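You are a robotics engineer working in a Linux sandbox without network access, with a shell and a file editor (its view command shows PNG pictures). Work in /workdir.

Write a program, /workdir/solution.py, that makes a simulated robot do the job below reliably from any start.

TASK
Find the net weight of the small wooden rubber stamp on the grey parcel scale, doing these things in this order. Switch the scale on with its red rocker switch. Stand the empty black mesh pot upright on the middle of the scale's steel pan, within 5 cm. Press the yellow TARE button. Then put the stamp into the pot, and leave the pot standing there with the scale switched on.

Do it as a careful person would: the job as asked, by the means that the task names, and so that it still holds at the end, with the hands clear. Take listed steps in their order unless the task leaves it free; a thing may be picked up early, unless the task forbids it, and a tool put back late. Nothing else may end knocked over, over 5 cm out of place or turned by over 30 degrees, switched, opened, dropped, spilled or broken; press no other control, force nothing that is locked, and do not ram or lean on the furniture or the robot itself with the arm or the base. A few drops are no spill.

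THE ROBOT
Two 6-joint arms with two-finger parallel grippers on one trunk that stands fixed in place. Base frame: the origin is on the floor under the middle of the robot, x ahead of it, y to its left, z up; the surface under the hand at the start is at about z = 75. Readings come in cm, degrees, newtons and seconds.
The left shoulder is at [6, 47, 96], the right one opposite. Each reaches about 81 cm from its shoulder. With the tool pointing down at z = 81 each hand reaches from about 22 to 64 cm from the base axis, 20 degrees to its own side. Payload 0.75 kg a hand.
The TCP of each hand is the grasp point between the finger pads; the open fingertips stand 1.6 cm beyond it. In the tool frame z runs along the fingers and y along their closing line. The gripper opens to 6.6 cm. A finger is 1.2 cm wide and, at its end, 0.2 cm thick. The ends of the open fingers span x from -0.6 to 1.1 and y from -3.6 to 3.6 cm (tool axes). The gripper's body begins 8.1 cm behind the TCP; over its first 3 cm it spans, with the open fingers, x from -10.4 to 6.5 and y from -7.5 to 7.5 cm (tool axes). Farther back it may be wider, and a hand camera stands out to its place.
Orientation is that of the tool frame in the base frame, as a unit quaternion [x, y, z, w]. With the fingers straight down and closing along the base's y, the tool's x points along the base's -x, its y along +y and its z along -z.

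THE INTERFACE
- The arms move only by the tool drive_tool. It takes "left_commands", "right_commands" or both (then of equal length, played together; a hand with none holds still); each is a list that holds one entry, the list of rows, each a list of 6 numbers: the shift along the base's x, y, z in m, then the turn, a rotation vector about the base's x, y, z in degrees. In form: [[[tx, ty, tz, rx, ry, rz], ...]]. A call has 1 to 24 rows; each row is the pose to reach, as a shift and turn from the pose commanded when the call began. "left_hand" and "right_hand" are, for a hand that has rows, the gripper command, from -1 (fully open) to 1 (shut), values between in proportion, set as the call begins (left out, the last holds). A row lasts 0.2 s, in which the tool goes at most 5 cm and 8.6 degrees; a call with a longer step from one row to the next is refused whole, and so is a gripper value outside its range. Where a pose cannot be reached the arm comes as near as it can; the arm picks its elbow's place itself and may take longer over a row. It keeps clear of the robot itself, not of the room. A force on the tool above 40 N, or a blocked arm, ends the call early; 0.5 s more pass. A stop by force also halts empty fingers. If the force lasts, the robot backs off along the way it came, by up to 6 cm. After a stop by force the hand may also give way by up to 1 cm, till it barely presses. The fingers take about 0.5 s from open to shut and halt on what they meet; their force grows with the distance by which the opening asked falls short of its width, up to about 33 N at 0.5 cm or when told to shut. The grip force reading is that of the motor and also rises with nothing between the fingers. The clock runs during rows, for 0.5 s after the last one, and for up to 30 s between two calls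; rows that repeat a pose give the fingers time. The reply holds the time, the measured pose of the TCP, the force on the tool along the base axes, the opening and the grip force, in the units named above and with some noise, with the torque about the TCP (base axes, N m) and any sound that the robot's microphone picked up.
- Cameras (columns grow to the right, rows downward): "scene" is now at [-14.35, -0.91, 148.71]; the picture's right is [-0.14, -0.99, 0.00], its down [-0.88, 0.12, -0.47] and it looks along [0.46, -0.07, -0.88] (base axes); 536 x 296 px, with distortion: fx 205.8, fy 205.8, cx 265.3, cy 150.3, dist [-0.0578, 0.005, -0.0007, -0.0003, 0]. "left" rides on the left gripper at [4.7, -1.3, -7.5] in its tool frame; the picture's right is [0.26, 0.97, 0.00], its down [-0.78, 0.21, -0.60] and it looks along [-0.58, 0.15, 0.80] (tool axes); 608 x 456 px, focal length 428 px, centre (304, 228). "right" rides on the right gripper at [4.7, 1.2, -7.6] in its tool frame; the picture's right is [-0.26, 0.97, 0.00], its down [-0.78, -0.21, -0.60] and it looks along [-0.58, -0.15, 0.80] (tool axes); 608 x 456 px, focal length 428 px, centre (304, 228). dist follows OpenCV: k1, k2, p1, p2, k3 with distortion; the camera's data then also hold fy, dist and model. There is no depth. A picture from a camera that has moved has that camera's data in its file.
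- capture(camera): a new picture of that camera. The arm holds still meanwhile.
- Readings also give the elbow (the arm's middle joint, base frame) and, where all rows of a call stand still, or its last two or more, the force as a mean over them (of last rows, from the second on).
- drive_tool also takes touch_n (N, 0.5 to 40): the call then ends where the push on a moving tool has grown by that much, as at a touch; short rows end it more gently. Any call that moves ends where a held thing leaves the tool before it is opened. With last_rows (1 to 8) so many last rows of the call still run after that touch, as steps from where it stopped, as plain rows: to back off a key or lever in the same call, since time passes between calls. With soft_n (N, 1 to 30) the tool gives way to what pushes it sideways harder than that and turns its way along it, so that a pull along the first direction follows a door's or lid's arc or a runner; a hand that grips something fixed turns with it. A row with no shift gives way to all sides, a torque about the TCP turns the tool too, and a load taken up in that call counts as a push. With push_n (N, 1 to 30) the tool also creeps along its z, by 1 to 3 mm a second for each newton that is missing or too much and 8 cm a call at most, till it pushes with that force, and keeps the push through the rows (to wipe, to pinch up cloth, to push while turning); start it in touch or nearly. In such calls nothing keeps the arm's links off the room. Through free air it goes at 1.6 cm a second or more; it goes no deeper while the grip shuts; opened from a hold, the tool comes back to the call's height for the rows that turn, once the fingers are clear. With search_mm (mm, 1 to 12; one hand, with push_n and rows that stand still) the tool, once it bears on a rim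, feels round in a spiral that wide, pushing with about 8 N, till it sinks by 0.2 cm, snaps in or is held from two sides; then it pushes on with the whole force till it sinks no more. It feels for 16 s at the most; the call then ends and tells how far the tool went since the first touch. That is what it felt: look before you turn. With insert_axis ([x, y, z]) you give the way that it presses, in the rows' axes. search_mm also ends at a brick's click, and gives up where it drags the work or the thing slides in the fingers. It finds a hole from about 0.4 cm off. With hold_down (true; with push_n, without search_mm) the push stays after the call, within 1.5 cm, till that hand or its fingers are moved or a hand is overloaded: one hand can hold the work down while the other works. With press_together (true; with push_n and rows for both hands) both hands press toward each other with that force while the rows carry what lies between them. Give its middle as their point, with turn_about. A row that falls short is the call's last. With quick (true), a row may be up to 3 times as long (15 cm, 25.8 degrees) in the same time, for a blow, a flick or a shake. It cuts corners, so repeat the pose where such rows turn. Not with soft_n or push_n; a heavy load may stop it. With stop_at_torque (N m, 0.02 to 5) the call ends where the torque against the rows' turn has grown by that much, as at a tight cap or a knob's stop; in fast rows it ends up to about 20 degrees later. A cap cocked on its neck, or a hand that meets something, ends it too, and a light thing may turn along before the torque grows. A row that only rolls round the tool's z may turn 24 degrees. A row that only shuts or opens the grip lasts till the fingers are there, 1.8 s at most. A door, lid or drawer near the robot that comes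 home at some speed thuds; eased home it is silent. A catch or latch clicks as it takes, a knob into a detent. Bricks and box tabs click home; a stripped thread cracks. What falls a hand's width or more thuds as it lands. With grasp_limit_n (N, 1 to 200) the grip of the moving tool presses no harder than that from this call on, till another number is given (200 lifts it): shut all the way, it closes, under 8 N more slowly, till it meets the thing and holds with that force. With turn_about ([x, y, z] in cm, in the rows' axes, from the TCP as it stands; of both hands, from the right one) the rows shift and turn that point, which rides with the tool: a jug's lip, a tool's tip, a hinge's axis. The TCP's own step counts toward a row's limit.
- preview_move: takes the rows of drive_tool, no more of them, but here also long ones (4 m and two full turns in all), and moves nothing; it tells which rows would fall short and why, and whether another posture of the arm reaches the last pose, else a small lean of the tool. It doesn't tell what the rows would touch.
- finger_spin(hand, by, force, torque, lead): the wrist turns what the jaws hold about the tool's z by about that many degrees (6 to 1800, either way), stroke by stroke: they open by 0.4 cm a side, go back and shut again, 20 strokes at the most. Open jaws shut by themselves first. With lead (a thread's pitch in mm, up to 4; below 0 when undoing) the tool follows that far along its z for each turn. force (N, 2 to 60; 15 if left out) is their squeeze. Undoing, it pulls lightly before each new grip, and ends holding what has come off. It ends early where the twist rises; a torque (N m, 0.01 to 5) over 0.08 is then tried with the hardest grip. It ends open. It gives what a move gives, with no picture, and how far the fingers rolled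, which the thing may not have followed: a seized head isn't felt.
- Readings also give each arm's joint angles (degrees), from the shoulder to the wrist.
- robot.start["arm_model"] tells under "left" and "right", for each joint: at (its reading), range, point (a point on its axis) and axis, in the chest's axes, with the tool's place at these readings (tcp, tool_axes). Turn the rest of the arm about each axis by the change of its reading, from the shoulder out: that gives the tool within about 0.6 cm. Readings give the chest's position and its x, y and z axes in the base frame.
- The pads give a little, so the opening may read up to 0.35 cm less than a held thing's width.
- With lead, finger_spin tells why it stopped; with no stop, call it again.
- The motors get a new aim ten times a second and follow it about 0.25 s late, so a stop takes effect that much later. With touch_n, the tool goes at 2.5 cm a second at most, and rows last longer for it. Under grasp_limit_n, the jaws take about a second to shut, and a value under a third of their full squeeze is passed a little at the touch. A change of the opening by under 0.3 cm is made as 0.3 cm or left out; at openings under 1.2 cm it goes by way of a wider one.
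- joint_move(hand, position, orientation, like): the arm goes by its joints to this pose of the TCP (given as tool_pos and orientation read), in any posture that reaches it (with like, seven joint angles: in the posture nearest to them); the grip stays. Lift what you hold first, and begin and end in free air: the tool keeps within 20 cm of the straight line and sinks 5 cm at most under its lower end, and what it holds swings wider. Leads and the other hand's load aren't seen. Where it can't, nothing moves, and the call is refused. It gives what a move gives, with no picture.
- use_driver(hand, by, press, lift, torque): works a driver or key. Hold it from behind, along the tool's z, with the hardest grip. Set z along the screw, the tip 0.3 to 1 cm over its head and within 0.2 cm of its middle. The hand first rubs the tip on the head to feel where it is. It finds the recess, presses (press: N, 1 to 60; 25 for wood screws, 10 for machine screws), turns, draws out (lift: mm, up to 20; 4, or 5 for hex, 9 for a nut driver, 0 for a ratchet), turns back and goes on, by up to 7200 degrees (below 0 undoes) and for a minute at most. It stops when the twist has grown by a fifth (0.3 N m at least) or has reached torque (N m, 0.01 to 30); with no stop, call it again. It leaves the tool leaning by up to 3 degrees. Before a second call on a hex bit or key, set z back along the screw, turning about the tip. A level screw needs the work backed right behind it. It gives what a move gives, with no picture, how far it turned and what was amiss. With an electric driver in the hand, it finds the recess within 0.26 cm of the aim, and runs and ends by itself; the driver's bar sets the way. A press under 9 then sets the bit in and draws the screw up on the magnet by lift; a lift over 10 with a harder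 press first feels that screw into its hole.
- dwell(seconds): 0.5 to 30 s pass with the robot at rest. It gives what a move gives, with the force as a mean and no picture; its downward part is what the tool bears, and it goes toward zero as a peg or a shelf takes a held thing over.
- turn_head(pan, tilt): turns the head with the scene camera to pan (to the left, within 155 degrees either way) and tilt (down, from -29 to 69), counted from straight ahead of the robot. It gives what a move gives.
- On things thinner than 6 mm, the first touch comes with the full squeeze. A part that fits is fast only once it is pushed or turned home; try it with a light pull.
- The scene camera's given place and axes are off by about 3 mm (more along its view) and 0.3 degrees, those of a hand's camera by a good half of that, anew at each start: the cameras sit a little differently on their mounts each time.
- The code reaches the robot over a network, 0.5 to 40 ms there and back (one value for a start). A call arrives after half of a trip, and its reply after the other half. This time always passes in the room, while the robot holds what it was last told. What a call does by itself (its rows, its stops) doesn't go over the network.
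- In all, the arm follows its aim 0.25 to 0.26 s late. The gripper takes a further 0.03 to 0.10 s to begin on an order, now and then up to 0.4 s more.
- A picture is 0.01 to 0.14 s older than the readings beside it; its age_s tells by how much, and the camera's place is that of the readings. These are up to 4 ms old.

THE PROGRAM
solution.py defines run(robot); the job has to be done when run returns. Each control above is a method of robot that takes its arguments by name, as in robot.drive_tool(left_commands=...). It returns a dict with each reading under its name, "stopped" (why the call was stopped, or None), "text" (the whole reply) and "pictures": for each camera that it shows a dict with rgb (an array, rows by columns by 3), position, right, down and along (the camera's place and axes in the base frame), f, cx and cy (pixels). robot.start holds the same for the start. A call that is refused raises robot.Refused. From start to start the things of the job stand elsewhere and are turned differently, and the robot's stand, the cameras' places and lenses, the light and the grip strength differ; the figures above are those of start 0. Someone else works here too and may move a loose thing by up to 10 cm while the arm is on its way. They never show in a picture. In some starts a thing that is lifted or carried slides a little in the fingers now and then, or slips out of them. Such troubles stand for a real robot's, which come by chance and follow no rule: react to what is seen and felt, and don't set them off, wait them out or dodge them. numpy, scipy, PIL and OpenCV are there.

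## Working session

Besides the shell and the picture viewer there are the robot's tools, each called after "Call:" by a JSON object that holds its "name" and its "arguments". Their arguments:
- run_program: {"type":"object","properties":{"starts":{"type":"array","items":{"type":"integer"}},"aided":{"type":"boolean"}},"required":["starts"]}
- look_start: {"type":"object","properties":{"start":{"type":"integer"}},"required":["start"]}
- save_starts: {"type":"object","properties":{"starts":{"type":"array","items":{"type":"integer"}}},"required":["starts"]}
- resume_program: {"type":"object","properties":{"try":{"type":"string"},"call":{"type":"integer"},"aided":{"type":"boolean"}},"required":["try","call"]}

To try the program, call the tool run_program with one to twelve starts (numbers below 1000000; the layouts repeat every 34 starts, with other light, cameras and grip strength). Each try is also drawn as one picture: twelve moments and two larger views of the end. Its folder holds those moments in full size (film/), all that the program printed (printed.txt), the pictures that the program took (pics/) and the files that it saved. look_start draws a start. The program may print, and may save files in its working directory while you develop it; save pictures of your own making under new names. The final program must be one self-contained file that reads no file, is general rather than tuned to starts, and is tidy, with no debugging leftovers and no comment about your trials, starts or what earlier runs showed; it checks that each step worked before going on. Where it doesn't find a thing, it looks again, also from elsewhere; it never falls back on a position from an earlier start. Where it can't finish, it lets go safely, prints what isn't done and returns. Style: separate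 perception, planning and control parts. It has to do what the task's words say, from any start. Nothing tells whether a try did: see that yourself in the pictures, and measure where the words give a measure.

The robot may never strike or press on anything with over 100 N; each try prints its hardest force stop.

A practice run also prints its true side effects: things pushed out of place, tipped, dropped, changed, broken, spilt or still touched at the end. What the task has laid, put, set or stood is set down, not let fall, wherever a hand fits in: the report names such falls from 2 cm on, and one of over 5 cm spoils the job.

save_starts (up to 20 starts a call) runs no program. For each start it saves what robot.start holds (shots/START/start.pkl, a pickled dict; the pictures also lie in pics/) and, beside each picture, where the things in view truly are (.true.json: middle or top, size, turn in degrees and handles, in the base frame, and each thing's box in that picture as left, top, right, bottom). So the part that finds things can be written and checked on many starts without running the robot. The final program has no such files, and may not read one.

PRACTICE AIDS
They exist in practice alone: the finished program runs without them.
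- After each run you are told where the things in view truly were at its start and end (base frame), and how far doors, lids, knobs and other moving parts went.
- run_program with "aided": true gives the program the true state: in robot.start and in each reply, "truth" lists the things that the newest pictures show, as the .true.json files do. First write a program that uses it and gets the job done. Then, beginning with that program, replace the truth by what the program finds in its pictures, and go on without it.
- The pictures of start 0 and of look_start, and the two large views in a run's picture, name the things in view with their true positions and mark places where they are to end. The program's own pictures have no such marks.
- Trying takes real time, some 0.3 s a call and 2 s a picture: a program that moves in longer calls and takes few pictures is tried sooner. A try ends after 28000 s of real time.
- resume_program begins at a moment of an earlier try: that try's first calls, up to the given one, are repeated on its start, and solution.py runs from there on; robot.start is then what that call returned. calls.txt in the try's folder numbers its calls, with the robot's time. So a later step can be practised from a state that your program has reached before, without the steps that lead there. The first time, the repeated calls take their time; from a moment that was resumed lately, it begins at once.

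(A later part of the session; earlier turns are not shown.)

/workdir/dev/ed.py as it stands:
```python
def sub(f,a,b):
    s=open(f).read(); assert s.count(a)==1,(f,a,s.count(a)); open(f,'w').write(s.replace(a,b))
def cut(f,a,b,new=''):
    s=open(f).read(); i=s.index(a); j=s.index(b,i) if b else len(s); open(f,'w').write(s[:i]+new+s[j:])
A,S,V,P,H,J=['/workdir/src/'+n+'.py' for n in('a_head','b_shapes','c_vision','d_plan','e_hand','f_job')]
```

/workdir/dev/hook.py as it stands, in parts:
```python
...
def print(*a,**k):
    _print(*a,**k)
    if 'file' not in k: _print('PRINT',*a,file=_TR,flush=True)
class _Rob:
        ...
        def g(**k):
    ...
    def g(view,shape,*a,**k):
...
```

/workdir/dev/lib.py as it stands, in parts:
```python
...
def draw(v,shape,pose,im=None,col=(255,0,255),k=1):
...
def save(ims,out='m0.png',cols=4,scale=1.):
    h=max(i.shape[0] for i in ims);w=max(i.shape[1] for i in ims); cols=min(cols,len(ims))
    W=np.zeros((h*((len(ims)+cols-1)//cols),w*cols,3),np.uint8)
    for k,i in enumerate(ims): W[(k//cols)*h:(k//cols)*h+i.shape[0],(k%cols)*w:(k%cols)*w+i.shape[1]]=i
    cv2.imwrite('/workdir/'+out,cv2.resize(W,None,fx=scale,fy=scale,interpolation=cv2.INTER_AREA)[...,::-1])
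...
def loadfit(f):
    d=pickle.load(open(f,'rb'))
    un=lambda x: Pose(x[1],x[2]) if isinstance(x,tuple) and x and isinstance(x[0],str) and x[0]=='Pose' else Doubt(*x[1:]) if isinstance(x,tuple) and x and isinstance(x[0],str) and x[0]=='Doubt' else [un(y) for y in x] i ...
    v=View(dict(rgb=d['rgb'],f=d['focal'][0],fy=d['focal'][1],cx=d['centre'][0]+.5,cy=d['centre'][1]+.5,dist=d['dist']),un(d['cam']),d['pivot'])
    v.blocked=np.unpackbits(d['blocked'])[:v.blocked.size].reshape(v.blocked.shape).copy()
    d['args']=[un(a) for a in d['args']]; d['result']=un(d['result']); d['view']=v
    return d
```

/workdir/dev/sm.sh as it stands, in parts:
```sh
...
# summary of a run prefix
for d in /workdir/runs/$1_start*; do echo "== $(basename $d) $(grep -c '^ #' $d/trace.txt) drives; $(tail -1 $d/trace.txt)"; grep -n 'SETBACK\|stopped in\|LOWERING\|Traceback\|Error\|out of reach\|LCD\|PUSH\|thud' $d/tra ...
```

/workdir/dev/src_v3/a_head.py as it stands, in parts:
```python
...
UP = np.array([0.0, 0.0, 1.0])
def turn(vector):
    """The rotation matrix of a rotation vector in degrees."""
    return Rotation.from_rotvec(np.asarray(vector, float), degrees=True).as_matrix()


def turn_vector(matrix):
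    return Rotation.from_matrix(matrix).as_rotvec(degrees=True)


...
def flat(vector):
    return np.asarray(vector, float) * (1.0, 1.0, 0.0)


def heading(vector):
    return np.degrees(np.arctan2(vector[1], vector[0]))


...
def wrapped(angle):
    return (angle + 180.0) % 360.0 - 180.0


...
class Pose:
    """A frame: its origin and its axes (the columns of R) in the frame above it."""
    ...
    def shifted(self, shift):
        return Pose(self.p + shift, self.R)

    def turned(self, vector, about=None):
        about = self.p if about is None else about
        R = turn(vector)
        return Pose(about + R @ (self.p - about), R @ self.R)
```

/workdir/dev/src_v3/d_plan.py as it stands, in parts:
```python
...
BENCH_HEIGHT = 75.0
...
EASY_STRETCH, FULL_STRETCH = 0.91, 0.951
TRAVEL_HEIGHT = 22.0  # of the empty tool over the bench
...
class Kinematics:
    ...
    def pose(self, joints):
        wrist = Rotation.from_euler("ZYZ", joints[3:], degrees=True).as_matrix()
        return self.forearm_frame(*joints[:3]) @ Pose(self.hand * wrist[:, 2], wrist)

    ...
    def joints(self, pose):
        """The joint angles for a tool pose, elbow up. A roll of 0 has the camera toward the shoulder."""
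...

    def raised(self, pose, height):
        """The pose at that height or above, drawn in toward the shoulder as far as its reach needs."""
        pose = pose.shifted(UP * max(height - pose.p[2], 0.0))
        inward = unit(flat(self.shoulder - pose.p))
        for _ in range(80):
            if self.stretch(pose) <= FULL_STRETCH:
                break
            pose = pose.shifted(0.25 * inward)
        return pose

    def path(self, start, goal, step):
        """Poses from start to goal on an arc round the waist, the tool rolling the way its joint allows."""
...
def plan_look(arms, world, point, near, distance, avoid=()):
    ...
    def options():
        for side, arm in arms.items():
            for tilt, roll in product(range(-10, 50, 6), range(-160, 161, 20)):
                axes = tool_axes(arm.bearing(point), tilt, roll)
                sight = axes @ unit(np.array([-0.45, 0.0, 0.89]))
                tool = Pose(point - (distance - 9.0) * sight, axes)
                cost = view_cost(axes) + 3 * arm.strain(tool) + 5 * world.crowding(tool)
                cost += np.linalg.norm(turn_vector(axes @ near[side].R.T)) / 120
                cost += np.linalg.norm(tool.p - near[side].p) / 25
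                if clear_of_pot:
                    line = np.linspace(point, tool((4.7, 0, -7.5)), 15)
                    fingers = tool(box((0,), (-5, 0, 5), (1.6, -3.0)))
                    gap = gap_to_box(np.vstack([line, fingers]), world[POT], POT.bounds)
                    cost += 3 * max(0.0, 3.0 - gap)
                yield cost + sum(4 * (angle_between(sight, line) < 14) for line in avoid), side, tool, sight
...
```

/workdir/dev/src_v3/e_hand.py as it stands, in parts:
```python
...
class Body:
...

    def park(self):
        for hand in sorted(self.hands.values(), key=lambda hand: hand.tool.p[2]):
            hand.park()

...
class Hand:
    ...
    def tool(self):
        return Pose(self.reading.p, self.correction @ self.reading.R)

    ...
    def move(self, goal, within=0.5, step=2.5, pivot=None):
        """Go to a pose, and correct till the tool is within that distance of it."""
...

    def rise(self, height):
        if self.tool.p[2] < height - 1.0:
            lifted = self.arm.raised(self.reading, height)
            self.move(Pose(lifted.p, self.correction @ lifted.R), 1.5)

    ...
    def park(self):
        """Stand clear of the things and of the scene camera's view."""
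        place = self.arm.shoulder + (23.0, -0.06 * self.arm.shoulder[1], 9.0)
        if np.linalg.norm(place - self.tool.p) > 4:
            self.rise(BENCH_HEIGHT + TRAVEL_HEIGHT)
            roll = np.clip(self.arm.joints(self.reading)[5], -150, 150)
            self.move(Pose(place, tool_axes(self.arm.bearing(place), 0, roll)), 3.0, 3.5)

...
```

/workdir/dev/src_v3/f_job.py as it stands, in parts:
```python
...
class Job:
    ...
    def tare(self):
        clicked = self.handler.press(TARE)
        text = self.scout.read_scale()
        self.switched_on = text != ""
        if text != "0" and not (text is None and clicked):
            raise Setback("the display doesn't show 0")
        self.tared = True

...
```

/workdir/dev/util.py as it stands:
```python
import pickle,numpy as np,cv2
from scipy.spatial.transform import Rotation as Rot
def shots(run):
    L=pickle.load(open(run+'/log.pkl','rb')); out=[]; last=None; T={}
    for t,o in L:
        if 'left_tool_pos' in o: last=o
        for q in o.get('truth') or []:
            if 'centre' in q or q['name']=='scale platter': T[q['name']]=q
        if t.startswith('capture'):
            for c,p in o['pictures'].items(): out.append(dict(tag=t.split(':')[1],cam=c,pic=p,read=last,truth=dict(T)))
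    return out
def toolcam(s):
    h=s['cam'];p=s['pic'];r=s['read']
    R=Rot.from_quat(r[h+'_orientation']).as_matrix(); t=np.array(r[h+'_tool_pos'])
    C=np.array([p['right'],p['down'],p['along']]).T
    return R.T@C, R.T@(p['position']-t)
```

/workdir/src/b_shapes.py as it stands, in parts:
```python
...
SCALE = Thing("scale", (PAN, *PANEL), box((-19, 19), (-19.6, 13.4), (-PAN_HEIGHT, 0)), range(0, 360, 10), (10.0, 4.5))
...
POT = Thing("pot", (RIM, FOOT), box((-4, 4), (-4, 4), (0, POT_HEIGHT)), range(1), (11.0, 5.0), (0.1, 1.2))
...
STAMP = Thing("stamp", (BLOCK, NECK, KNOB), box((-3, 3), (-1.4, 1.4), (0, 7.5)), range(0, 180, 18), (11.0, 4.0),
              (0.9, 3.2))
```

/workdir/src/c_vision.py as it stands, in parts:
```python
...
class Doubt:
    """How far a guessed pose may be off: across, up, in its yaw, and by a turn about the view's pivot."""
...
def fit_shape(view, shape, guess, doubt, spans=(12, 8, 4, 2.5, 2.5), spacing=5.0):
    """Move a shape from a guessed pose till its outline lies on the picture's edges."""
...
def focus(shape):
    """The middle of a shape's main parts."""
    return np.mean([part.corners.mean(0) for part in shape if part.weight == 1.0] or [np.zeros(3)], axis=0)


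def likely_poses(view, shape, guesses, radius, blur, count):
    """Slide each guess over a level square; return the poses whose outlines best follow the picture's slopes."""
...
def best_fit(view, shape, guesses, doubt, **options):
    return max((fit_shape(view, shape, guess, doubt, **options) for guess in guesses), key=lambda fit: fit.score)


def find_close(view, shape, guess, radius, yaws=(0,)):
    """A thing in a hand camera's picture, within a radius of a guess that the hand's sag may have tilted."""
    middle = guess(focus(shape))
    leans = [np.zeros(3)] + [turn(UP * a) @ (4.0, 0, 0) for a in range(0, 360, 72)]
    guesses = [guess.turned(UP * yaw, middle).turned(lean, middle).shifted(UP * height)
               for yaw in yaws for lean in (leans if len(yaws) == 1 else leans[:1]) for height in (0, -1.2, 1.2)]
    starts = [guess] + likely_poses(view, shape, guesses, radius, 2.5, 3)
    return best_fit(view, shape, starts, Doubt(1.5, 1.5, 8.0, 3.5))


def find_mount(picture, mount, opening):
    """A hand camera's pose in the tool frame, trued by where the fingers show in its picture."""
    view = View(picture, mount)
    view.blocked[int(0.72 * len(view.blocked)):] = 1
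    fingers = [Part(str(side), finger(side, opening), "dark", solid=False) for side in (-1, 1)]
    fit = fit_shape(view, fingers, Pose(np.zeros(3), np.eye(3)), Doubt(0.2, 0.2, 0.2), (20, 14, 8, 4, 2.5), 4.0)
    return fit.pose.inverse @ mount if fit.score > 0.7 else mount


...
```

```bash
cd /workdir && grep -n 'fit0\|SETBACK\|->  *p\|   -> p' runs/014_start47/trace.txt | cut -c1-200 | sed -n 1,50p
```

```text
9:fit001_display find_close #8 score 0.98 pan 0.00/0.00 rocker 0.98/1.00 tare 0.98/1.00 display 1.00/0.32 p [44.42 15.23 80.58] lean 4.4 true [43.5, 15.3, 80.8] tilt None
10:   -> p [43.94 15.87 80.88] correction [3.59 2.62 0.  ] tilt 11 q [  64.   41.   65.   -0.   66. -140.]
15:fit002_display find_close #13 score 0.88 pan 0.00/0.01 rocker 0.75/1.00 tare 0.98/1.00 display 1.00/0.09 p [43.79 16.12 80.72] lean 1.0 true [43.5, 15.3, 80.8] tilt None
16:   -> p [43.88 16.13 81.  ] correction [3.7  1.67 0.03] tilt 9 q [  66.   47.   65.   -5.   62. -136.]
37:fit003_display find_close #33 score 1.00 pan 1.00/0.11 rocker 1.00/0.52 tare 1.00/1.00 display 1.00/1.00 p [43.   16.57 80.11] lean 3.4 true [43.5, 15.3, 80.8] tilt None
38:   -> p [43.46 16.02 80.51] correction [ 1.12 -0.49  0.06] tilt 37 q [  70.   49.   55.   -2.   40. -162.]
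50:fit004_foot find_close #41 score 0.93 rim 1.00/0.75 foot 0.83/1.00 p [ 39.78 -19.16  74.79] lean 2.5 true [40.0, -18.7, 79.9] tilt 0
51:   -> p [ 39.62 -18.27  74.75] correction [ 3.58 -0.06  0.05] tilt 32 q [ 33.  15.  99.  29.  49. 116.]
53:fit005_foot find_close #43 score 0.95 rim 1.00/0.76 foot 0.89/0.71 p [ 39.54 -17.87  74.7 ] lean 0.9 true [40.0, -18.7, 79.9] tilt 0
54:   -> p [ 39.4  -18.03  74.66] correction [2.93 0.5  0.03] tilt 29 q [ 36.  21. 106.  31.  37. 113.]
59:fit006_foot find_close #48 score 0.88 rim 1.00/0.40 foot 0.71/0.75 p [ 39.19 -17.74  74.57] lean 0.7 true [40.0, -18.7, 79.9] tilt 0
60:   -> p [ 39.28 -17.81  74.61] correction [ 2.53 -0.08  0.05] tilt 30 q [ 37.  27. 109.  40.  29. 103.]
65:fit007_foot find_held #53 score 0.65 rim 0.26/0.12 foot 1.00/0.43 p [ 39.1  -17.11  82.84] lean 5.2 true [39.5, -17.7, 88.2] tilt 2
68:fit008_foot find_held #55 score 0.52 rim 0.47/0.12 foot 0.71/0.45 p [42.72 12.95 82.85] lean 14.0 true [42.7, 11.6, 88.0] tilt 8
72:fit009_foot find_held #58 score 0.52 rim 0.36/0.12 foot 0.74/0.45 p [42.56 12.7  82.29] lean 13.7 true [42.5, 11.4, 87.3] tilt 7
98:fit010_display find_close #76 score 0.34 pan 0.00/0.00 rocker 0.59/1.00 tare 0.28/1.00 display 0.15/0.42 p [43.34 15.77 79.64] lean 4.0 true [43.5, 15.3, 80.8] tilt None
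99:SETBACK the scale isn't where it was seen
112:fit011_display find_close #86 score 0.41 pan 0.00/0.00 rocker 0.66/1.00 tare 0.30/1.00 display 0.26/0.49 p [43.07 15.79 81.15] lean 1.5 true [43.5, 15.3, 80.8] tilt None
113:SETBACK the scale isn't where it was seen
126:fit012_display find_close #96 score 0.41 pan 0.00/0.00 rocker 0.74/1.00 tare 0.27/1.00 display 0.21/0.51 p [43.   15.96 81.08] lean 0.7 true [43.5, 15.3, 80.8] tilt None
127:SETBACK the scale isn't where it was seen
140:fit013_display find_close #106 score 0.46 pan 0.00/0.00 rocker 0.70/1.00 tare 0.33/1.00 display 0.37/0.47 p [43.12 16.01 79.71] lean 4.1 true [43.5, 15.3, 80.8] tilt None
141:SETBACK the scale isn't where it was seen
154:fit014_display find_close #116 score 0.45 pan 0.00/0.00 rocker 0.72/1.00 tare 0.29/1.00 display 0.34/0.49 p [43.02 15.97 81.14] lean 0.9 true [43.5, 15.3, 80.8] tilt None
155:SETBACK the scale isn't where it was seen
168:fit015_display find_close #126 score 0.44 pan 0.00/0.01 rocker 0.26/1.00 tare 0.91/1.00 display 0.16/0.43 p [42.36 16.11 80.78] lean 0.4 true [43.5, 15.3, 80.8] tilt None
169:SETBACK the scale isn't where it was seen
182:fit016_display find_close #136 score 0.42 pan 0.00/0.00 rocker 0.68/1.00 tare 0.28/1.00 display 0.31/0.45 p [43.13 15.9  81.15] lean 1.5 true [43.5, 15.3, 80.8] tilt None
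183:SETBACK the scale isn't where it was seen
196:fit017_display find_close #146 score 0.36 pan 0.00/0.00 rocker 0.21/1.00 tare 0.68/1.00 display 0.18/0.47 p [42.64 15.7  79.55] lean 3.7 true [43.5, 15.3, 80.8] tilt None
197:SETBACK the scale isn't where it was seen
210:fit018_display find_close #156 score 0.38 pan 0.00/0.01 rocker 0.21/1.00 tare 0.70/1.00 display 0.23/0.49 p [42.63 15.67 79.65] lean 3.5 true [43.5, 15.3, 80.8] tilt None
211:SETBACK the scale isn't where it was seen
224:fit019_display find_close #166 score 0.53 pan 0.00/0.01 rocker 0.32/1.00 tare 1.00/1.00 display 0.26/0.45 p [42.06 16.59 80.59] lean 1.0 true [43.5, 15.3, 80.8] tilt None
225:SETBACK the scale isn't where it was seen
```

```bash
cd /workdir && cat > dev/c20.py <<'E'
from lib import *
import glob
ims=[]
for n in (10,15):
    d=loadfit(glob.glob(f'/workdir/runs/014_start47/fit{n:03d}*.pkl')[0]); v=d['view']; g=d['args'][0]
    print(g.p,heading(g.R[:,0]),d['args'][1:], v.camera.p, v.pivot)
    im=draw(v,SCALE.shape,g,col=(0,255,255)); im=draw(v,SCALE.shape,d['result'],im); ims.append(im)
save(ims,cols=2)
E
cd dev && python3 c20.py; grep -n 'LOCATED scale' ../runs/014_start47/trace.txt | head -5; sed -n 92,99p ../runs/014_start47/trace.txt | cut -c1-200
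```

```text
[44.08 15.25 80.81] -83.93628342730509 [3.5] [32.35  8.88 98.48] [27.93  7.3  90.87]
[44.08 15.25 80.81] -83.94144045439903 [3.5] [32.72  9.   99.11] [28.39  7.16 91.51]
4:LOCATED scale [44.08 15.25 80.81] lean 0 yaw -84 true [43.5, 15.3, 80.8] None -84.0
43:LOCATED scale [44.08 15.25 80.81] lean 0 yaw -84 true [43.5, 15.3, 80.8] None -84.0
90:LOCATED scale [44.08 15.25 80.81] lean 0 yaw -84 true [43.5, 15.3, 80.8] None -84.0
93:LOCATED scale [44.08 15.25 80.81] lean 0 yaw -84 true [43.5, 15.3, 80.8] None -84.0
108:LOCATED scale [44.08 15.25 80.81] lean 0 yaw -84 true [43.5, 15.3, 80.8] None -84.0
   scene pot 0.90 [43.07 11.35 80.83]
LOCATED scale [44.08 15.25 80.81] lean 0 yaw -84 true [43.5, 15.3, 80.8] None -84.0
LOCATED pot [43.07 11.35 80.83] lean 0 yaw -1 true [42.4, 11.4, 85.7] 0 56.0
 #73 t=126.7 l n=24 d=[  3.44 -28.92  -7.14]  -> [32.04, 15.94, 98.03] F [-9.6, 12.2, -3.5] op 6.59 0.0 e83 
 #74 t=128.8 l n=8 d=[-4.24 -8.2  -1.72]  -> [28.06, 7.81, 96.33] F [-7.7, 16.2, -3.7] op 6.59 0.2 e74 
 #75 t=130.1 l n=4 d=[-0.06 -0.07 -5.91]  -> [27.87, 7.27, 90.92] F [2.0, -2.9, 6.3] op 6.59 0.0 e80 
fit010_display find_close #76 score 0.34 pan 0.00/0.00 rocker 0.59/1.00 tare 0.28/1.00 display 0.15/0.42 p [43.34 15.77 79.64] lean 4.0 true [43.5, 15.3, 80.8] tilt None
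SETBACK the scale isn't where it was seen
```

View /workdir/m0.png

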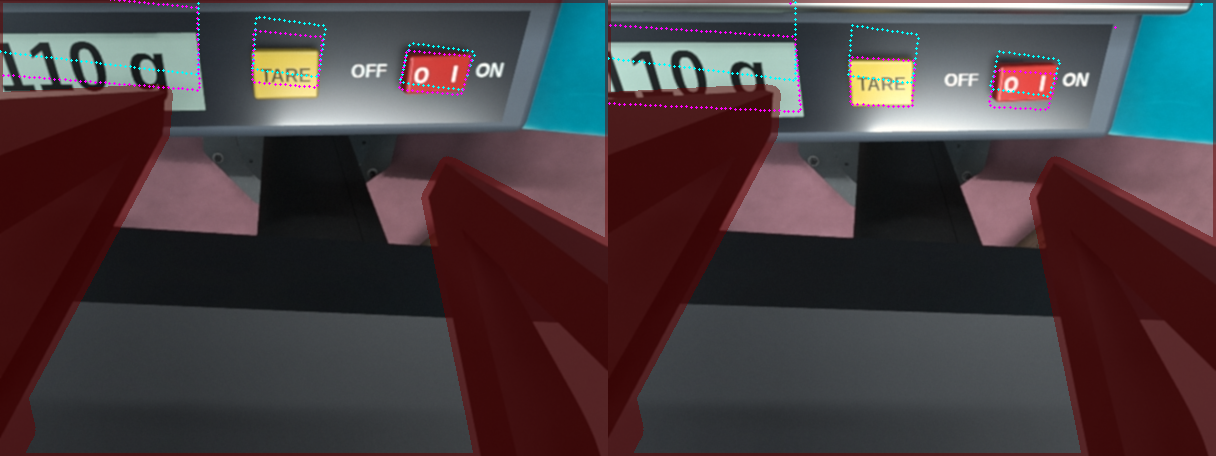

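```bash
cd /workdir && cat > dev/e2.py <<'E'
from ed import *
cut(V,'def find_close(','def find_mount','''def find_close(view, shape, guess, radius, yaws=()):
    """A thing in a hand camera's picture, within a radius of a guess that the hand's sag may have turned."""
    middle = guess(focus(shape))
    leans = [np.zeros(3)] + [turn(UP * a) @ (4.0, 0, 0) for a in range(0, 360, 72)]
    turns = [UP * yaw for yaw in yaws] or [lean + UP * yaw for lean in leans for yaw in (0, -4.5, 4.5)]
    guesses = [guess.turned(vector, middle).shifted(UP * height) for vector in turns for height in (0, -1.2, 1.2)]
    starts = [guess] + likely_poses(view, shape, guesses, radius, 2.5, 3)
    return best_fit(view, shape, starts, Doubt(1.5, 1.5, 8.0, 3.5))


''')
E
cd dev && python3 e2.py && cat > c21.py <<'E'
from lib import *
import glob,time
from multiprocessing import Pool
SH={'foot':POT.shape,'knob':STAMP.shape,'display':SCALE.shape}
def one(f):
    d=loadfit(f)
    if d['fn']!='find_close' or len(d['args'])>2: return None
    t=time.process_time(); r=find_close(d['view'],SH[d['shape']],*d['args']); m=focus(SH[d['shape']])
    return f[14:],d['score'],r.score,np.linalg.norm(r.pose(m)-d['result'](m)),time.process_time()-t,wrapped(heading(r.pose.R[:,0])-heading(d['args'][0].R[:,0]))
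fs=sorted(glob.glob('/workdir/runs/%s*/fit*.pkl'%sys.argv[1]))
with Pool(os.cpu_count()) as p: R=[r for r in p.map(one,fs) if r]
for r in R:
    if abs(r[1]-r[2])>0.08 or r[3]>0.4 or r[2]<0.65: print('%s %.2f -> %.2f moved %.2f t %.1f yaw %.1f'%r)
print(len(R),np.mean([r[4] for r in R]),max(r[4] for r in R))
print('scale yaw',np.round(np.percentile([r[5] for r in R if 'display' in r[0]],[0,5,25,50,75,95,100]),1))
E
nproc; OMP_NUM_THREADS=1 OPENBLAS_NUM_THREADS=1 python3 c21.py 014; tail -qn1 ../runs/014*/trace.txt
```

```text
2
014_start42/fit005_foot.pkl 0.11 -> 0.11 moved 1.22 t 0.8 yaw -4.8
014_start47/fit010_display.pkl 0.34 -> 0.98 moved 0.70 t 4.8 yaw 7.3
014_start47/fit011_display.pkl 0.41 -> 0.99 moved 0.64 t 4.5 yaw 7.2
014_start47/fit012_display.pkl 0.41 -> 0.99 moved 0.59 t 4.4 yaw 7.3
014_start47/fit013_display.pkl 0.46 -> 0.97 moved 0.59 t 4.5 yaw 7.3
014_start47/fit014_display.pkl 0.45 -> 0.98 moved 0.60 t 4.5 yaw 7.3
014_start47/fit015_display.pkl 0.44 -> 0.99 moved 0.12 t 4.4 yaw 7.3
014_start47/fit016_display.pkl 0.42 -> 0.98 moved 0.63 t 4.9 yaw 7.3
014_start47/fit017_display.pkl 0.36 -> 0.97 moved 0.19 t 4.5 yaw 7.2
014_start47/fit018_display.pkl 0.38 -> 0.99 moved 0.21 t 4.3 yaw 7.2
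014_start47/fit019_display.pkl 0.53 -> 0.99 moved 0.05 t 4.6 yaw 7.3
148 1.6153273477770274 5.086242237
scale yaw [-2.7 -2.7 -1.  -0.1  1.7  7.3  7.3]
cpu 24
cpu 23
cpu 239
cpu 29
cpu 24
cpu 43
cpu 42
cpu 26
```

```bash
cd /workdir && python3 - <<'E'
import sys; sys.path.insert(0,'dev')
from ed import *
cut(V,'def find_close(','def find_mount','''def find_close(view, shape, guess, radius, yaws=()):
    """A thing in a hand camera's picture, within a radius of a guess that the hand's sag may have turned."""
    doubt = Doubt(1.5, 1.5, 8.0, 3.5)
    fit = fit_shape(view, shape, guess, doubt)
    if fit.score > 0.93:
        return fit
    middle = guess(focus(shape))
    leans = [np.zeros(3)] + [turn(UP * a) @ (4.0, 0, 0) for a in range(0, 360, 72)]
    turns = [UP * yaw for yaw in yaws] or [lean + UP * yaw for lean in leans for yaw in (0, -5, 5)]
    guesses = [guess.turned(vector, middle).shifted(UP * height) for vector in turns for height in (0, -1.2, 1.2)]
    return best_fit(view, shape, [guess] + likely_poses(view, shape, guesses, radius, 2.5, 3), doubt)


''')
E
sed -n 1,75p runs/014_start44/trace.txt | cut -c1-210
```

```text
 #1 t=2.9 l n=11 d=[ -3.39 -28.29   2.98]  -> [28.99, 44.11, 105.25] F [12.0, -0.3, 3.6] op 6.6 0.1 e104 
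 #2 t=5.6 r n=11 d=[ -2.64 -28.06  -3.78]  -> [29.08, -44.42, 105.55] F [12.4, 3.1, 7.6] op 6.6 0.0 e104 
   scene pot 0.81 [ 56.81 -28.38  75.01]
LOCATED scale [47.1   3.24 80.85] lean 0 yaw 100 true [47.2, 3.5, 80.8] None 100.0
LOCATED pot [ 56.81 -28.38  75.01] lean 0 yaw -0 true [56.8, -28.0, 79.9] 0 157.0
 #5 t=12.8 l n=21 d=[ 31.43 -24.41  -9.04]  -> [59.95, 19.96, 95.88] F [-27.8, 14.6, -7.1] op 6.6 0.1 e39 
 #6 t=14.2 l n=4 d=[ 0.13  0.05 -5.63]  -> [60.19, 19.93, 90.83] F [3.4, -1.8, 5.3] op 6.6 0.0 e48 
fit001_display find_close #7 score 0.99 pan 0.92/0.30 rocker 1.00/1.00 tare 0.97/1.00 display 1.00/0.73 p [46.3   4.67 80.21] lean 0.9 true [47.2, 3.5, 80.8] tilt None
   -> p [46.13  4.62 80.5 ] correction [-0.26  0.89  0.  ] tilt 19 q [-26.  52.  48.  -0.  60. 160.]
 #8 t=17.0 l n=7 d=[-0.17  1.14 -6.08]  -> [59.86, 20.83, 84.79] F [5.1, -2.7, 6.4] op 6.6 0.0 e56 
 #9 t=18.5 l n=5 d=[ 0.42 -0.47  2.11]  -> [59.93, 20.83, 84.8] F [-1.8, 2.3, -3.9] op 6.6 0.1 e56 
 #10 t=20.0 l n=5 d=[-0.02 -0.22  0.95]  -> [59.84, 20.74, 84.88] F [-5.6, 4.1, -8.1] op 6.6 0.1 e56 
 #11 t=21.5 l n=5 d=[0.02 0.04 0.62]  -> [59.94, 20.69, 85.46] F [18.8, -9.7, -3.9] op 6.6 0.0 e56 
fit002_display find_close #12 score 0.93 pan 0.93/0.19 rocker 0.98/1.00 tare 0.84/1.00 display 1.00/0.31 p [46.46  4.55 81.01] lean 2.1 true [47.2, 3.5, 80.8] tilt None
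   -> p [46.63  4.56 80.52] correction [-0.24 -1.2  -0.  ] tilt 22 q [-26.  53.  56.   0.  49. 160.]
 #13 t=23.7 l n=3 d=[0. 0. 0.] g=1.00 -> [59.95, 20.69, 85.46] F [14.7, -6.2, -6.0] op 0.0 25.3 e56 
 #14 t=25.9 l n=8 d=[ 0.6   0.29 -4.57]  -> [60.43, 20.83, 83.29] F [-22.3, 9.3, 1.9] op 0.0 25.6 e56 
 #15 t=27.6 l n=6 d=[-0.09 -0.32 -1.  ]  -> [60.7, 20.6, 82.34] F [-16.7, 8.6, 2.9] op 0.0 25.5 e53 
 #16 t=29.1 l n=5 d=[-0.   -0.08  1.24]  -> [60.73, 20.56, 82.32] F [17.6, -8.6, -1.7] op 0.0 26.2 e53 
 #17 t=30.6 l n=5 d=[-0.3   0.11 -0.03]  -> [60.33, 20.69, 81.83] F [21.9, -10.5, -2.3] op 0.0 26.5 e54 
 #18 t=32.1 l n=5 d=[ 0.1  -0.01  0.46]  -> [60.2, 20.7, 81.76] F [26.2, -12.8, -5.7] op 0.0 26.2 e54 
 #19 t=33.6 l n=5 d=[ 0.44 -0.1   0.81]  -> [60.36, 20.77, 82.09] F [8.0, -3.2, -7.3] op 0.0 25.8 e54 
 #20 t=35.1 l n=5 d=[-0.05 -0.07  0.16]  -> [60.3, 20.67, 82.23] F [3.6, -0.5, -8.2] op 0.0 26.1 e54 
 #21 t=36.3 l n=3 d=[-0.36  0.18 -2.04]  -> [60.44, 20.55, 82.3] F [9.6, -4.8, 1.6] op 0.0 25.8 e54 
 #22 t=37.4 l n=3 d=[-0.08  0.07 -0.25]  -> [60.48, 20.62, 82.22] F [13.8, -6.2, 2.8] op 0.0 25.8 e55 
 #23 t=38.5 l n=3 d=[-0.11  0.03 -0.25]  -> [60.4, 20.65, 82.14] F [9.8, -4.0, 1.3] op 0.0 25.5 e55 
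 #24 t=39.6 l n=3 d=[-0.06  0.01 -0.25]  -> [60.28, 20.69, 82.1] F [-14.6, 8.0, 0.4] op 0.0 25.8 e55 
 #25 t=40.7 l n=3 d=[ 0.01 -0.01 -0.25]  -> [60.28, 20.68, 82.1] F [-8.5, 5.3, 4.1] op 0.0 26.0 e55 
 #26 t=41.8 l n=3 d=[ 0.01 -0.01 -0.25]  -> [60.28, 20.66, 82.03] F [-7.1, 3.1, 4.7] op 0.0 25.9 e55 
 #27 t=42.9 l n=3 d=[ 0.01  0.01 -0.25]  -> [60.24, 20.72, 81.61] F [-17.0, 7.9, 4.7] op 0.0 25.6 e55 
 #28 t=44.0 l n=3 d=[ 0.04 -0.03 -0.25]  -> [60.47, 20.51, 81.6] F [7.1, -3.6, 5.3] op 0.0 25.2 e55 
 #29 t=45.2 l n=3 d=[-0.1   0.1  -0.25]  -> [60.47, 20.53, 81.59] F [-14.0, 6.6, 4.5] op 0.0 25.8 e55 
 #30 t=46.3 l n=3 d=[-0.1   0.08 -0.25]  -> [60.46, 20.54, 81.59] F [0.7, -0.6, 7.2] op 0.0 26.0 e55 
 #31 t=47.4 l n=3 d=[-0.1   0.08 -0.25]  -> [60.46, 20.54, 81.57] F [-16.0, 7.3, 6.5] op 0.0 25.3 e55 
 #32 t=48.5 l n=3 d=[-0.1   0.08 -0.25]  -> [60.47, 20.55, 81.57] F [-7.4, 3.7, 8.0] op 0.0 25.3 e55 
 #33 t=49.6 l n=3 d=[-0.1   0.07 -0.25]  -> [60.35, 20.7, 81.23] F [-9.2, 3.9, 8.8] op 0.0 25.6 e55  heard: click
 #34 t=51.5 l n=7 d=[ 1.04 -0.66  5.04]  -> [60.24, 20.65, 82.18] F [1.6, -0.2, -9.2] op 0.0 25.7 e54 
PUSH True
 #35 t=53.1 l n=5 d=[0.25 0.27 5.28]  -> [60.9, 20.53, 87.83] F [21.5, -10.2, -3.7] op 0.0 25.8 e49 
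 #36 t=54.7 l n=3 d=[0. 0. 0.] g=-1.00 -> [61.02, 20.54, 87.85] F [14.0, -7.0, -4.6] op 6.59 0.0 e49 
 #37 t=56.5 l n=6 d=[-0.04  0.06  9.5 ]  -> [61.28, 20.43, 96.91] F [-3.4, 1.6, -9.4] op 6.59 0.1 e35 
 #38 t=58.4 l n=7 d=[  0.13 -13.    -1.83]  -> [61.59, 7.65, 98.18] F [1.5, -0.9, 7.0] op 6.59 0.0 e41 
 #39 t=59.9 l n=5 d=[ 0.02  0.36 -6.61]  -> [61.45, 7.78, 91.58] F [-0.6, -0.8, 4.2] op 6.59 0.0 e49 
fit003_display find_close #40 score 0.94 pan 0.77/0.22 rocker 0.00/0.00 tare 0.00/0.00 display 1.00/0.85 p [47.76  4.84 80.4 ] lean 1.8 true [47.2, 3.5, 80.8] tilt None
   -> p [47.71  4.49 80.56] correction [-2.   -0.94  0.01] tilt 45 q [-35.  55.  49.  -4.  32. 164.]
LCD '0' shown 0.96
 #41 t=62.6 l n=5 d=[ 0.02 -0.01  7.44]  -> [61.24, 7.73, 95.32] F [-3.6, 1.5, -9.3] op 6.59 0.0 e43 
 #42 t=66.5 l n=17 d=[-32.78  36.46   8.63]  -> [29.05, 43.98, 107.8] F [13.3, -3.0, 6.2] op 6.59 0.0 e99 
   scene pot 0.81 [ 56.8  -28.38  75.01]
LOCATED scale [47.11  3.25 80.85] lean 0 yaw 100 true [47.2, 3.5, 80.8] None 100.0
LOCATED pot [ 56.8  -28.38  75.01] lean 0 yaw -0 true [56.8, -28.0, 79.9] 0 157.0
   scene stamp 1.00 [49.65 29.94 74.98]
LOCATED stamp [49.65 29.94 74.98] lean 0 yaw 160 true [49.1, 30.0, 78.7] 0 147.0
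 #45 t=74.9 r n=21 d=[25.61 19.26 -9.18]  -> [53.96, -25.48, 95.84] F [-16.0, -7.1, -1.0] op 6.6 0.1 e75 
fit004_foot find_close #46 score 0.93 rim 1.00/0.79 foot 0.82/0.78 p [ 57.78 -28.97  75.56] lean 5.2 true [56.8, -28.0, 79.9] tilt 0
   -> p [ 56.89 -27.34  75.2 ] correction [4.57 2.49 0.  ] tilt 26 q [ 22.  31.  75.   9.  50. 160.]
 #47 t=77.3 r n=7 d=[-0.01  1.31 -7.75]  -> [54.25, -23.89, 88.81] F [3.3, 0.9, 6.2] op 6.6 0.1 e81 
 #48 t=78.8 r n=5 d=[ 0.36 -0.31  1.54]  -> [54.35, -24.01, 88.82] F [6.6, 4.2, -1.5] op 6.6 0.0 e81 
 #49 t=80.3 r n=5 d=[ 0.07 -0.28  0.33]  -> [54.44, -24.43, 88.79] F [10.8, 5.2, -3.2] op 6.6 0.1 e81 
 #50 t=81.8 r n=5 d=[-0.02  0.31  0.4 ]  -> [54.5, -24.33, 88.81] F [16.9, 5.8, -3.4] op 6.6 0.1 e81 
fit005_foot find_close #51 score 0.93 rim 1.00/0.63 foot 0.82/0.75 p [ 56.9  -27.09  75.14] lean 0.0 true [56.8, -28.0, 79.9] tilt 0
   -> p [ 56.9  -27.09  75.14] correction [ 4.58  2.5  -0.  ] tilt 27 q [ 25.  36.  81.   2.  36. 164.]
 #52 t=84.4 r n=8 d=[-0.29  0.17 -6.27]  -> [54.64, -24.03, 84.69] F [4.6, 1.5, 6.8] op 6.6 0.1 e84 
 #53 t=85.9 r n=5 d=[-0.16  0.   -0.57]  -> [54.42, -23.96, 84.18] F [3.8, 1.9, 5.7] op 6.6 0.1 e84 
fit006_foot find_close #54 score 0.93 rim 1.00/0.37 foot 0.84/0.75 p [ 56.87 -26.94  75.02] lean 0.3 true [56.8, -28.0, 79.9] tilt 0
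   -> p [ 56.87 -26.98  75.04] correction [ 4.32  2.48 -0.01] tilt 27 q [ 25.  41.  84.   3.  28. 164.]
 #55 t=87.8 r n=3 d=[0. 0. 0.] g=1.00 -> [54.33, -23.93, 84.1] F [0.4, -0.5, 6.7] op 0.36 33.2 e84 
 #56 t=89.8 r n=7 d=[ 0.34  0.11 10.09]  -> [54.04, -24.0, 91.41] F [-1.5, -1.5, -11.1] op 0.36 33.0 e79 
fit007_foot find_held #57 score 0.65 rim 0.40/0.08 foot 1.00/0.45 p [ 57.01 -27.21  82.69] lean 2.8 true [56.6, -27.6, 87.6] tilt 5
   HELD [-3.5   4.42  7.97] moved [ 0.61  0.56 -0.21] turned [-2.29  3.03 -1.34]
 #58 t=94.1 r n=18 d=[-12.27  28.23  -0.92]  -> [42.32, 3.97, 92.4] F [-18.3, -24.2, -4.7] op 0.36 33.2 e38 
fit008_foot find_held #59 score 0.51 rim 0.40/0.08 foot 0.76/0.45 p [46.22  3.33 83.62] lean 3.2 true [45.9, 2.4, 88.6] tilt 3
   HELD [-3.28  4.27  7.99] moved [ 0.22 -0.14  0.02] turned [ 0.68  1.73 -0.02]
 #60 t=95.9 r n=5 d=[-0.18  0.2  -1.32]  -> [42.23, 4.29, 91.11] F [-19.2, -27.5, -6.3] op 0.36 32.7 e35 
fit009_foot find_held #61 score 0.52 rim 0.40/0.08 foot 0.78/0.46 p [46.16  3.35 82.47] lean 1.5 true [45.8, 2.6, 87.3] tilt 6
```

```bash
cd /workdir && sed -n '76,$p' runs/014_start44/trace.txt | grep -n -B3 -A1 'stopped in' | cut -c1-190 | sed 's/stopped in row.*/STOP/' | head -90
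```

```text
45- #95 t=151.2 l n=3 d=[0. 0. 0.] g=-1.00 -> [61.9, 13.19, 87.17] F [-1.8, 1.5, -8.9] op 6.59 0.1 e35 
46- #96 t=153.2 l n=7 d=[-2.45  1.42 10.14]  -> [59.96, 14.35, 97.01] F [-2.3, 1.3, -10.5] op 6.59 0.0 e33 
47- #97 t=158.5 l n=24 d=[ 1.15 -2.91 -1.92]  -> [61.16, 11.61, 97.91] F [-20.7, 13.8, -5.7] op 6.59 0.2 e18 
48: #98 t=161.1 l n=19 d=[ 0.79 -2.02 -0.03]  -> [61.58, 10.56, 95.74] F [-26.1, 17.5, -7.3] op 6.59 0.0 e25 STOP
49: #99 t=162.5 l n=11 d=[ 0.46 -0.83  2.08]  -> [61.77, 10.34, 94.55] F [-19.2, 13.9, -5.8] op 6.59 0.1 e29 STOP
50: #100 t=163.7 l n=8 d=[ 0.27 -0.61  3.27]  -> [61.9, 9.88, 94.62] F [-8.1, 6.2, -2.8] op 6.59 0.0 e30 STOP
51-SETBACK a force has stopped the left arm
--
86- #129 t=212.5 l n=3 d=[0. 0. 0.] g=-1.00 -> [61.61, 13.35, 86.45] F [2.7, -0.5, -7.5] op 6.6 0.0 e36  stops so far: 3, the hardest at 40 N
87- #130 t=214.5 l n=7 d=[-2.52  1.44 10.77]  -> [59.69, 14.49, 97.64] F [-2.5, 1.9, -9.4] op 6.6 0.1 e33  stops so far: 3, the hardest at 40 N
88- #131 t=219.9 l n=24 d=[ 1.18 -3.23 -2.28]  -> [60.91, 11.53, 98.09] F [-29.2, 19.9, -9.1] op 6.6 0.0 e18  stops so far: 3, the hardest at 40 N
89: #132 t=222.4 l n=19 d=[ 0.89 -2.08 -0.29]  -> [61.3, 10.48, 95.09] F [-21.9, 15.8, -7.1] op 6.6 0.0 e26 STOP
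90: #133 t=223.6 l n=11 d=[ 0.74 -0.75  2.73]  -> [61.6, 10.29, 94.78] F [-23.4, 16.3, -6.1] op 6.6 0.1 e28 STOP
91: #134 t=225.0 l n=9 d=[ 0.44 -0.56  3.04]  -> [61.8, 10.0, 94.86] F [-25.6, 16.5, -6.3] op 6.6 0.1 e30 STOP
92-SETBACK a force has stopped the left arm
--
123- #159 t=267.9 l n=3 d=[0. 0. 0.] g=-1.00 -> [62.0, 13.13, 86.26] F [0.5, 0.1, -8.1] op 6.59 0.1 e33  stops so far: 6, the hardest at 40 N
124- #160 t=269.9 l n=7 d=[-2.87  1.73 11.04]  -> [59.56, 14.58, 97.57] F [-2.6, 2.1, -10.5] op 6.59 0.1 e34  stops so far: 6, the hardest at 40 N
125- #161 t=275.2 l n=24 d=[ 1.38 -3.09 -2.23]  -> [60.89, 11.56, 98.2] F [12.8, -7.5, 7.5] op 6.59 0.0 e20  stops so far: 6, the hardest at 40 N
126: #162 t=278.0 l n=19 d=[ 0.95 -2.12 -0.27]  -> [61.55, 10.24, 95.17] F [-10.0, 6.4, -5.0] op 6.59 0.0 e28 STOP
127: #163 t=279.2 l n=10 d=[ 0.49 -0.52  2.65]  -> [61.68, 10.22, 94.71] F [-18.5, 13.8, -6.2] op 6.59 0.0 e30 STOP
128: #164 t=280.5 l n=8 d=[ 0.36 -0.5   3.11]  -> [61.84, 9.88, 94.57] F [-8.8, 5.3, -2.1] op 6.59 0.2 e31 STOP
129-SETBACK a force has stopped the left arm
--
164- #193 t=328.5 l n=3 d=[0. 0. 0.] g=-1.00 -> [61.75, 13.03, 86.97] F [16.1, -9.7, -4.2] op 6.59 0.0 e35  stops so far: 9, the hardest at 40 N
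165- #194 t=330.5 l n=7 d=[-2.45  1.43 10.34]  -> [59.79, 14.28, 97.35] F [-2.8, 0.8, -10.4] op 6.59 0.0 e33  stops so far: 9, the hardest at 40 N
166- #195 t=335.8 l n=24 d=[ 1.17 -3.02 -2.11]  -> [61.05, 11.54, 98.11] F [-19.3, 12.1, -2.5] op 6.59 0.0 e16  stops so far: 9, the hardest at 40 N
167: #196 t=338.3 l n=19 d=[ 0.86 -1.99 -0.17]  -> [61.48, 10.49, 95.69] F [-25.5, 18.1, -7.3] op 6.59 0.0 e23 STOP
168: #197 t=339.4 l n=11 d=[ 0.56 -0.77  2.13]  -> [61.65, 10.39, 94.51] F [-13.9, 9.7, -4.3] op 6.59 0.1 e27 STOP
169: #198 t=340.6 l n=10 d=[ 0.39 -0.67  3.31]  -> [61.67, 10.14, 94.17] F [-22.9, 16.2, -7.9] op 6.59 0.1 e29 STOP
170-SETBACK a force has stopped the left arm
--
202- #224 t=384.4 l n=3 d=[0. 0. 0.] g=-1.00 -> [61.71, 13.19, 86.73] F [24.3, -15.2, -3.4] op 6.58 0.2 e35  stops so far: 12, the hardest at 40 N
203- #225 t=386.4 l n=7 d=[-2.68  1.55 10.58]  -> [59.47, 14.54, 97.08] F [-3.5, 2.1, -10.0] op 6.58 0.0 e35  stops so far: 12, the hardest at 40 N
204- #226 t=391.7 l n=24 d=[ 1.38 -3.13 -1.95]  -> [60.92, 11.62, 98.02] F [-18.8, 13.7, -3.1] op 6.58 0.0 e18  stops so far: 12, the hardest at 40 N
205: #227 t=394.5 l n=19 d=[ 0.99 -2.11 -0.05]  -> [61.6, 10.33, 95.2] F [-11.8, 7.4, -4.4] op 6.58 0.1 e25 STOP
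206: #228 t=395.6 l n=10 d=[ 0.44 -0.61  2.62]  -> [61.75, 10.27, 94.84] F [-18.4, 13.7, -6.0] op 6.58 0.0 e28 STOP
207: #229 t=396.9 l n=8 d=[ 0.29 -0.55  2.98]  -> [61.84, 9.8, 94.89] F [-26.5, 17.1, -6.5] op 6.58 0.1 e30 STOP
208-SETBACK a force has stopped the left arm
--
239- #254 t=439.7 l n=3 d=[0. 0. 0.] g=-1.00 -> [61.68, 13.49, 86.54] F [-0.1, 0.3, -8.2] op 6.58 0.0 e38  stops so far: 15, the hardest at 40 N
240- #255 t=441.7 l n=7 d=[-2.28  1.24 10.77]  -> [60.01, 14.62, 97.1] F [-2.1, 0.8, -9.6] op 6.58 0.1 e34  stops so far: 15, the hardest at 40 N
241- #256 t=447.0 l n=24 d=[ 1.19 -2.97 -1.97]  -> [61.28, 11.75, 98.04] F [-17.7, 11.9, -3.3] op 6.58 0.0 e18  stops so far: 15, the hardest at 40 N
242: #257 t=449.5 l n=19 d=[ 0.76 -2.14 -0.07]  -> [61.82, 10.61, 95.36] F [5.0, -3.4, 0.9] op 6.58 0.0 e25 STOP
243: #258 t=450.7 l n=11 d=[ 0.22 -0.89  2.46]  -> [61.9, 10.47, 94.81] F [8.6, -5.3, 4.3] op 6.58 0.1 e27 STOP
244: #259 t=452.0 l n=10 d=[ 0.11 -0.8   3.01]  -> [61.92, 10.12, 94.45] F [-24.8, 16.4, -7.3] op 6.58 0.0 e29 STOP
245-SETBACK a force has stopped the left arm
--
277- #285 t=497.0 l n=3 d=[0. 0. 0.] g=-1.00 -> [61.73, 13.16, 86.12] F [-4.7, 4.0, -8.4] op 6.59 0.0 e37  stops so far: 18, the hardest at 40 N
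278- #286 t=499.0 l n=7 d=[-2.33  1.4  11.25]  -> [59.89, 14.31, 97.62] F [19.3, -10.7, -0.1] op 6.59 0.0 e34  stops so far: 18, the hardest at 40 N
279- #287 t=504.4 l n=24 d=[ 1.27 -2.8  -2.27]  -> [61.14, 11.69, 97.86] F [-30.4, 20.5, -8.5] op 6.59 0.0 e22  stops so far: 18, the hardest at 40 N
280: #288 t=507.6 l n=19 d=[ 0.81 -2.   -0.28]  -> [61.69, 10.08, 94.91] F [4.6, -2.8, 0.2] op 6.59 0.0 e31 STOP
281: #289 t=508.8 l n=8 d=[ 0.35 -0.36  2.91]  -> [61.83, 10.05, 94.97] F [-20.7, 13.8, -6.3] op 6.59 0.0 e33 STOP
282- #290 t=510.5 l n=6 d=[ 0.21 -0.33  2.85]  -> [62.12, 9.39, 95.69] F [32.0, -21.3, 3.5] op 6.59 0.1 e35  stops so far: 20, the hardest at 40 N
```

```bash
cd /workdir && python3 - <<'E'
import sys; sys.path.insert(0,'dev')
from ed import *
sub(P,'''    def raised(self, pose, height):
        """The pose at that height or above, drawn in toward the shoulder as far as its reach needs."""''','''    def raised(self, pose, height, stretch=FULL_STRETCH):
        """The pose at that height or above, drawn in toward the shoulder till it needs that stretch at most."""''')
sub(P,"            if self.stretch(pose) <= FULL_STRETCH:\n                break","            if self.stretch(pose) <= stretch:\n                break")
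sub(P,"                cost += np.linalg.norm(turn_vector(axes @ near[side].R.T)) / 120\n","                cost += np.linalg.norm(arm.joints(tool) - arm.joints(near[side])) / 160\n")
cut(H,"    def rise(self, height):","    def park(self):",'''    def _over(self, pose, height, stretch=FULL_STRETCH):
        """A pose raised to that height, and drawn in to that stretch of the arm."""
        raised = self.arm.raised(Pose(pose.p, self.correction.T @ pose.R), height, stretch)
        return Pose(raised.p, pose.R)

    def rise(self, height):
        if self.tool.p[2] < height - 1.0:
            self.move(self._over(self.tool, height), 1.5)

    def travel(self, goal, within=0.5):
        """Go to a pose by way of a height that is clear of all things, the arm well bent on the way."""
        height = BENCH_HEIGHT + TRAVEL_HEIGHT
        if np.linalg.norm(flat(goal.p - self.tool.p)) > 4 or np.linalg.norm(turn_vector(goal.R @ self.tool.R.T)) > 20:
            self.rise(height)
            for pose, stretch in ((self.tool, EASY_STRETCH), (goal, EASY_STRETCH), (goal, FULL_STRETCH)):
                self.move(self._over(pose, height, stretch), 2.0, 3.5)
        self.move(goal, within)

''')
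sub(J,'''        if text != "0" and not (text is None and clicked):''','''        if text != "0" and not (text is None and clicked):''')
E
sed -n 44,72p runs/014_start41/trace.txt | cut -c1-220; cat runs/014_start41/calls.txt | sed -n 52,68p | cut -c1-200; ls runs/014_start41/film runs/014_start41/pics | head -60
```

```text
PUSH True
 #31 t=55.7 l n=5 d=[ 0.47 -0.98  7.58]  -> [29.24, 11.5, 88.3] F [1.0, 0.1, -9.1] op 0.0 25.7 e97 
 #32 t=58.1 l n=3 d=[0. 0. 0.] g=-1.00 -> [29.27, 11.5, 88.32] F [4.1, -6.9, 1.5] op 6.57 0.0 e97 
 #33 t=59.9 l n=6 d=[ 0.1  -0.12  9.24]  -> [29.54, 10.97, 97.63] F [0.7, -0.5, -8.7] op 6.57 0.0 e87 
 #34 t=61.7 l n=6 d=[14.39  0.54 -1.61]  -> [43.61, 11.55, 97.21] F [-9.8, 9.9, -1.1] op 6.57 0.2 e80 
 #35 t=63.2 l n=5 d=[-0.32  0.2  -5.41]  -> [43.6, 11.44, 92.35] F [0.9, -2.4, 6.2] op 6.57 0.1 e86 
fit003_display find_close #36 score 1.00 pan 1.00/0.13 rocker 0.00/0.00 tare 1.00/1.00 display 1.00/0.97 p [44.11 -2.89 79.31] lean 4.3 true [44.2, -3.9, 80.8] tilt None
   -> p [44.22 -3.83 80.43] correction [-1.58 -0.67  0.03] tilt 30 q [ -43.   29.   86.   -2.   37. -161.]
LCD '0' shown 1.00
 #37 t=65.5 l n=4 d=[ 0.27 -0.21  6.58]  -> [43.77, 11.41, 96.5] F [1.0, -0.6, -8.6] op 6.57 0.0 e81 
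 #38 t=68.6 l n=13 d=[-15.16  32.87   7.77]  -> [29.11, 44.05, 106.4] F [11.6, -2.7, 4.3] op 6.57 0.0 e102 
   scene pot 0.71 [ 57.42 -30.78  74.98]
   scene pot 0.70 [ 57.09 -30.84  75.01]
   scene pot 0.35 [ 59.77 -32.    75.  ]
   scene pot 0.70 [ 57.09 -30.83  75.01]
   scene pot 0.58 [32.19 12.22 75.  ]
   scene pot 0.47 [38.56 12.73 75.  ]
   scene pot 0.43 [27.26 11.68 75.  ]
   scene pot 0.39 [ 48.75 -27.5   75.01]
   scene pot 0.34 [ 25.48 -14.19  75.  ]
   scene pot 0.71 [ 56.82 -30.85  75.01]
   scene pot 0.69 [ 57.   -31.    74.98]
   scene pot 0.32 [ 59.99 -32.52  75.01]
   scene pot 0.70 [ 56.84 -30.88  75.  ]
   scene pot 0.54 [38.3  12.69 75.  ]
   scene pot 0.52 [32.11 12.29 75.  ]
   scene pot 0.50 [27.3  11.87 75.  ]
   scene pot 0.44 [ 48.54 -26.41  75.01]
   scene pot 0.40 [ 55.54 -17.89  75.  ]
52 94.3 s drive_tool
53 94.3 s capture
54 96.5 s drive_tool
55 98.0 s drive_tool
56 99.5 s drive_tool
57 101.1 s drive_tool
58 101.1 s capture
59 103.7 s drive_tool
60 105.3 s drive_tool
61 106.8 s drive_tool
62 106.8 s capture
63 108.8 s drive_tool
64 111.0 s drive_tool
65 112.2 s drive_tool
66 113.3 s drive_tool
67 114.6 s drive_tool
68 116.2 s drive_tool
runs/014_start41/film:
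00_0s.png
01_62s.png
02_98s.png
03_188s.png
04_292s.png
05_392s.png
06_447s.png
07_526s.png
08_638s.png
09_717s.png
10_756s.png
11_830s.png

runs/014_start41/pics:
000_left.json
000_left.png
000_right.json
000_right.png
000_scene.json
000_scene.png
005_scene.json
005_scene.png
007_scene.json
007_scene.png
009_scene.json
009_scene.png
011_right.json
011_right.png
012_right.json
012_right.png
014_right.json
014_right.png
017_right.json
017_right.png
022_left.json
022_left.png
025_left.json
025_left.png
045_left.json
045_left.png
050_scene.json
050_scene.png
052_scene.json
052_scene.png
054_scene.json
054_scene.png
056_right.json
056_right.png
060_scene.json
060_scene.png
065_right.json
065_right.png
071_right.json
071_right.png
076_right.json
076_right.png
087_scene.json
087_scene.png
089_scene.json
```

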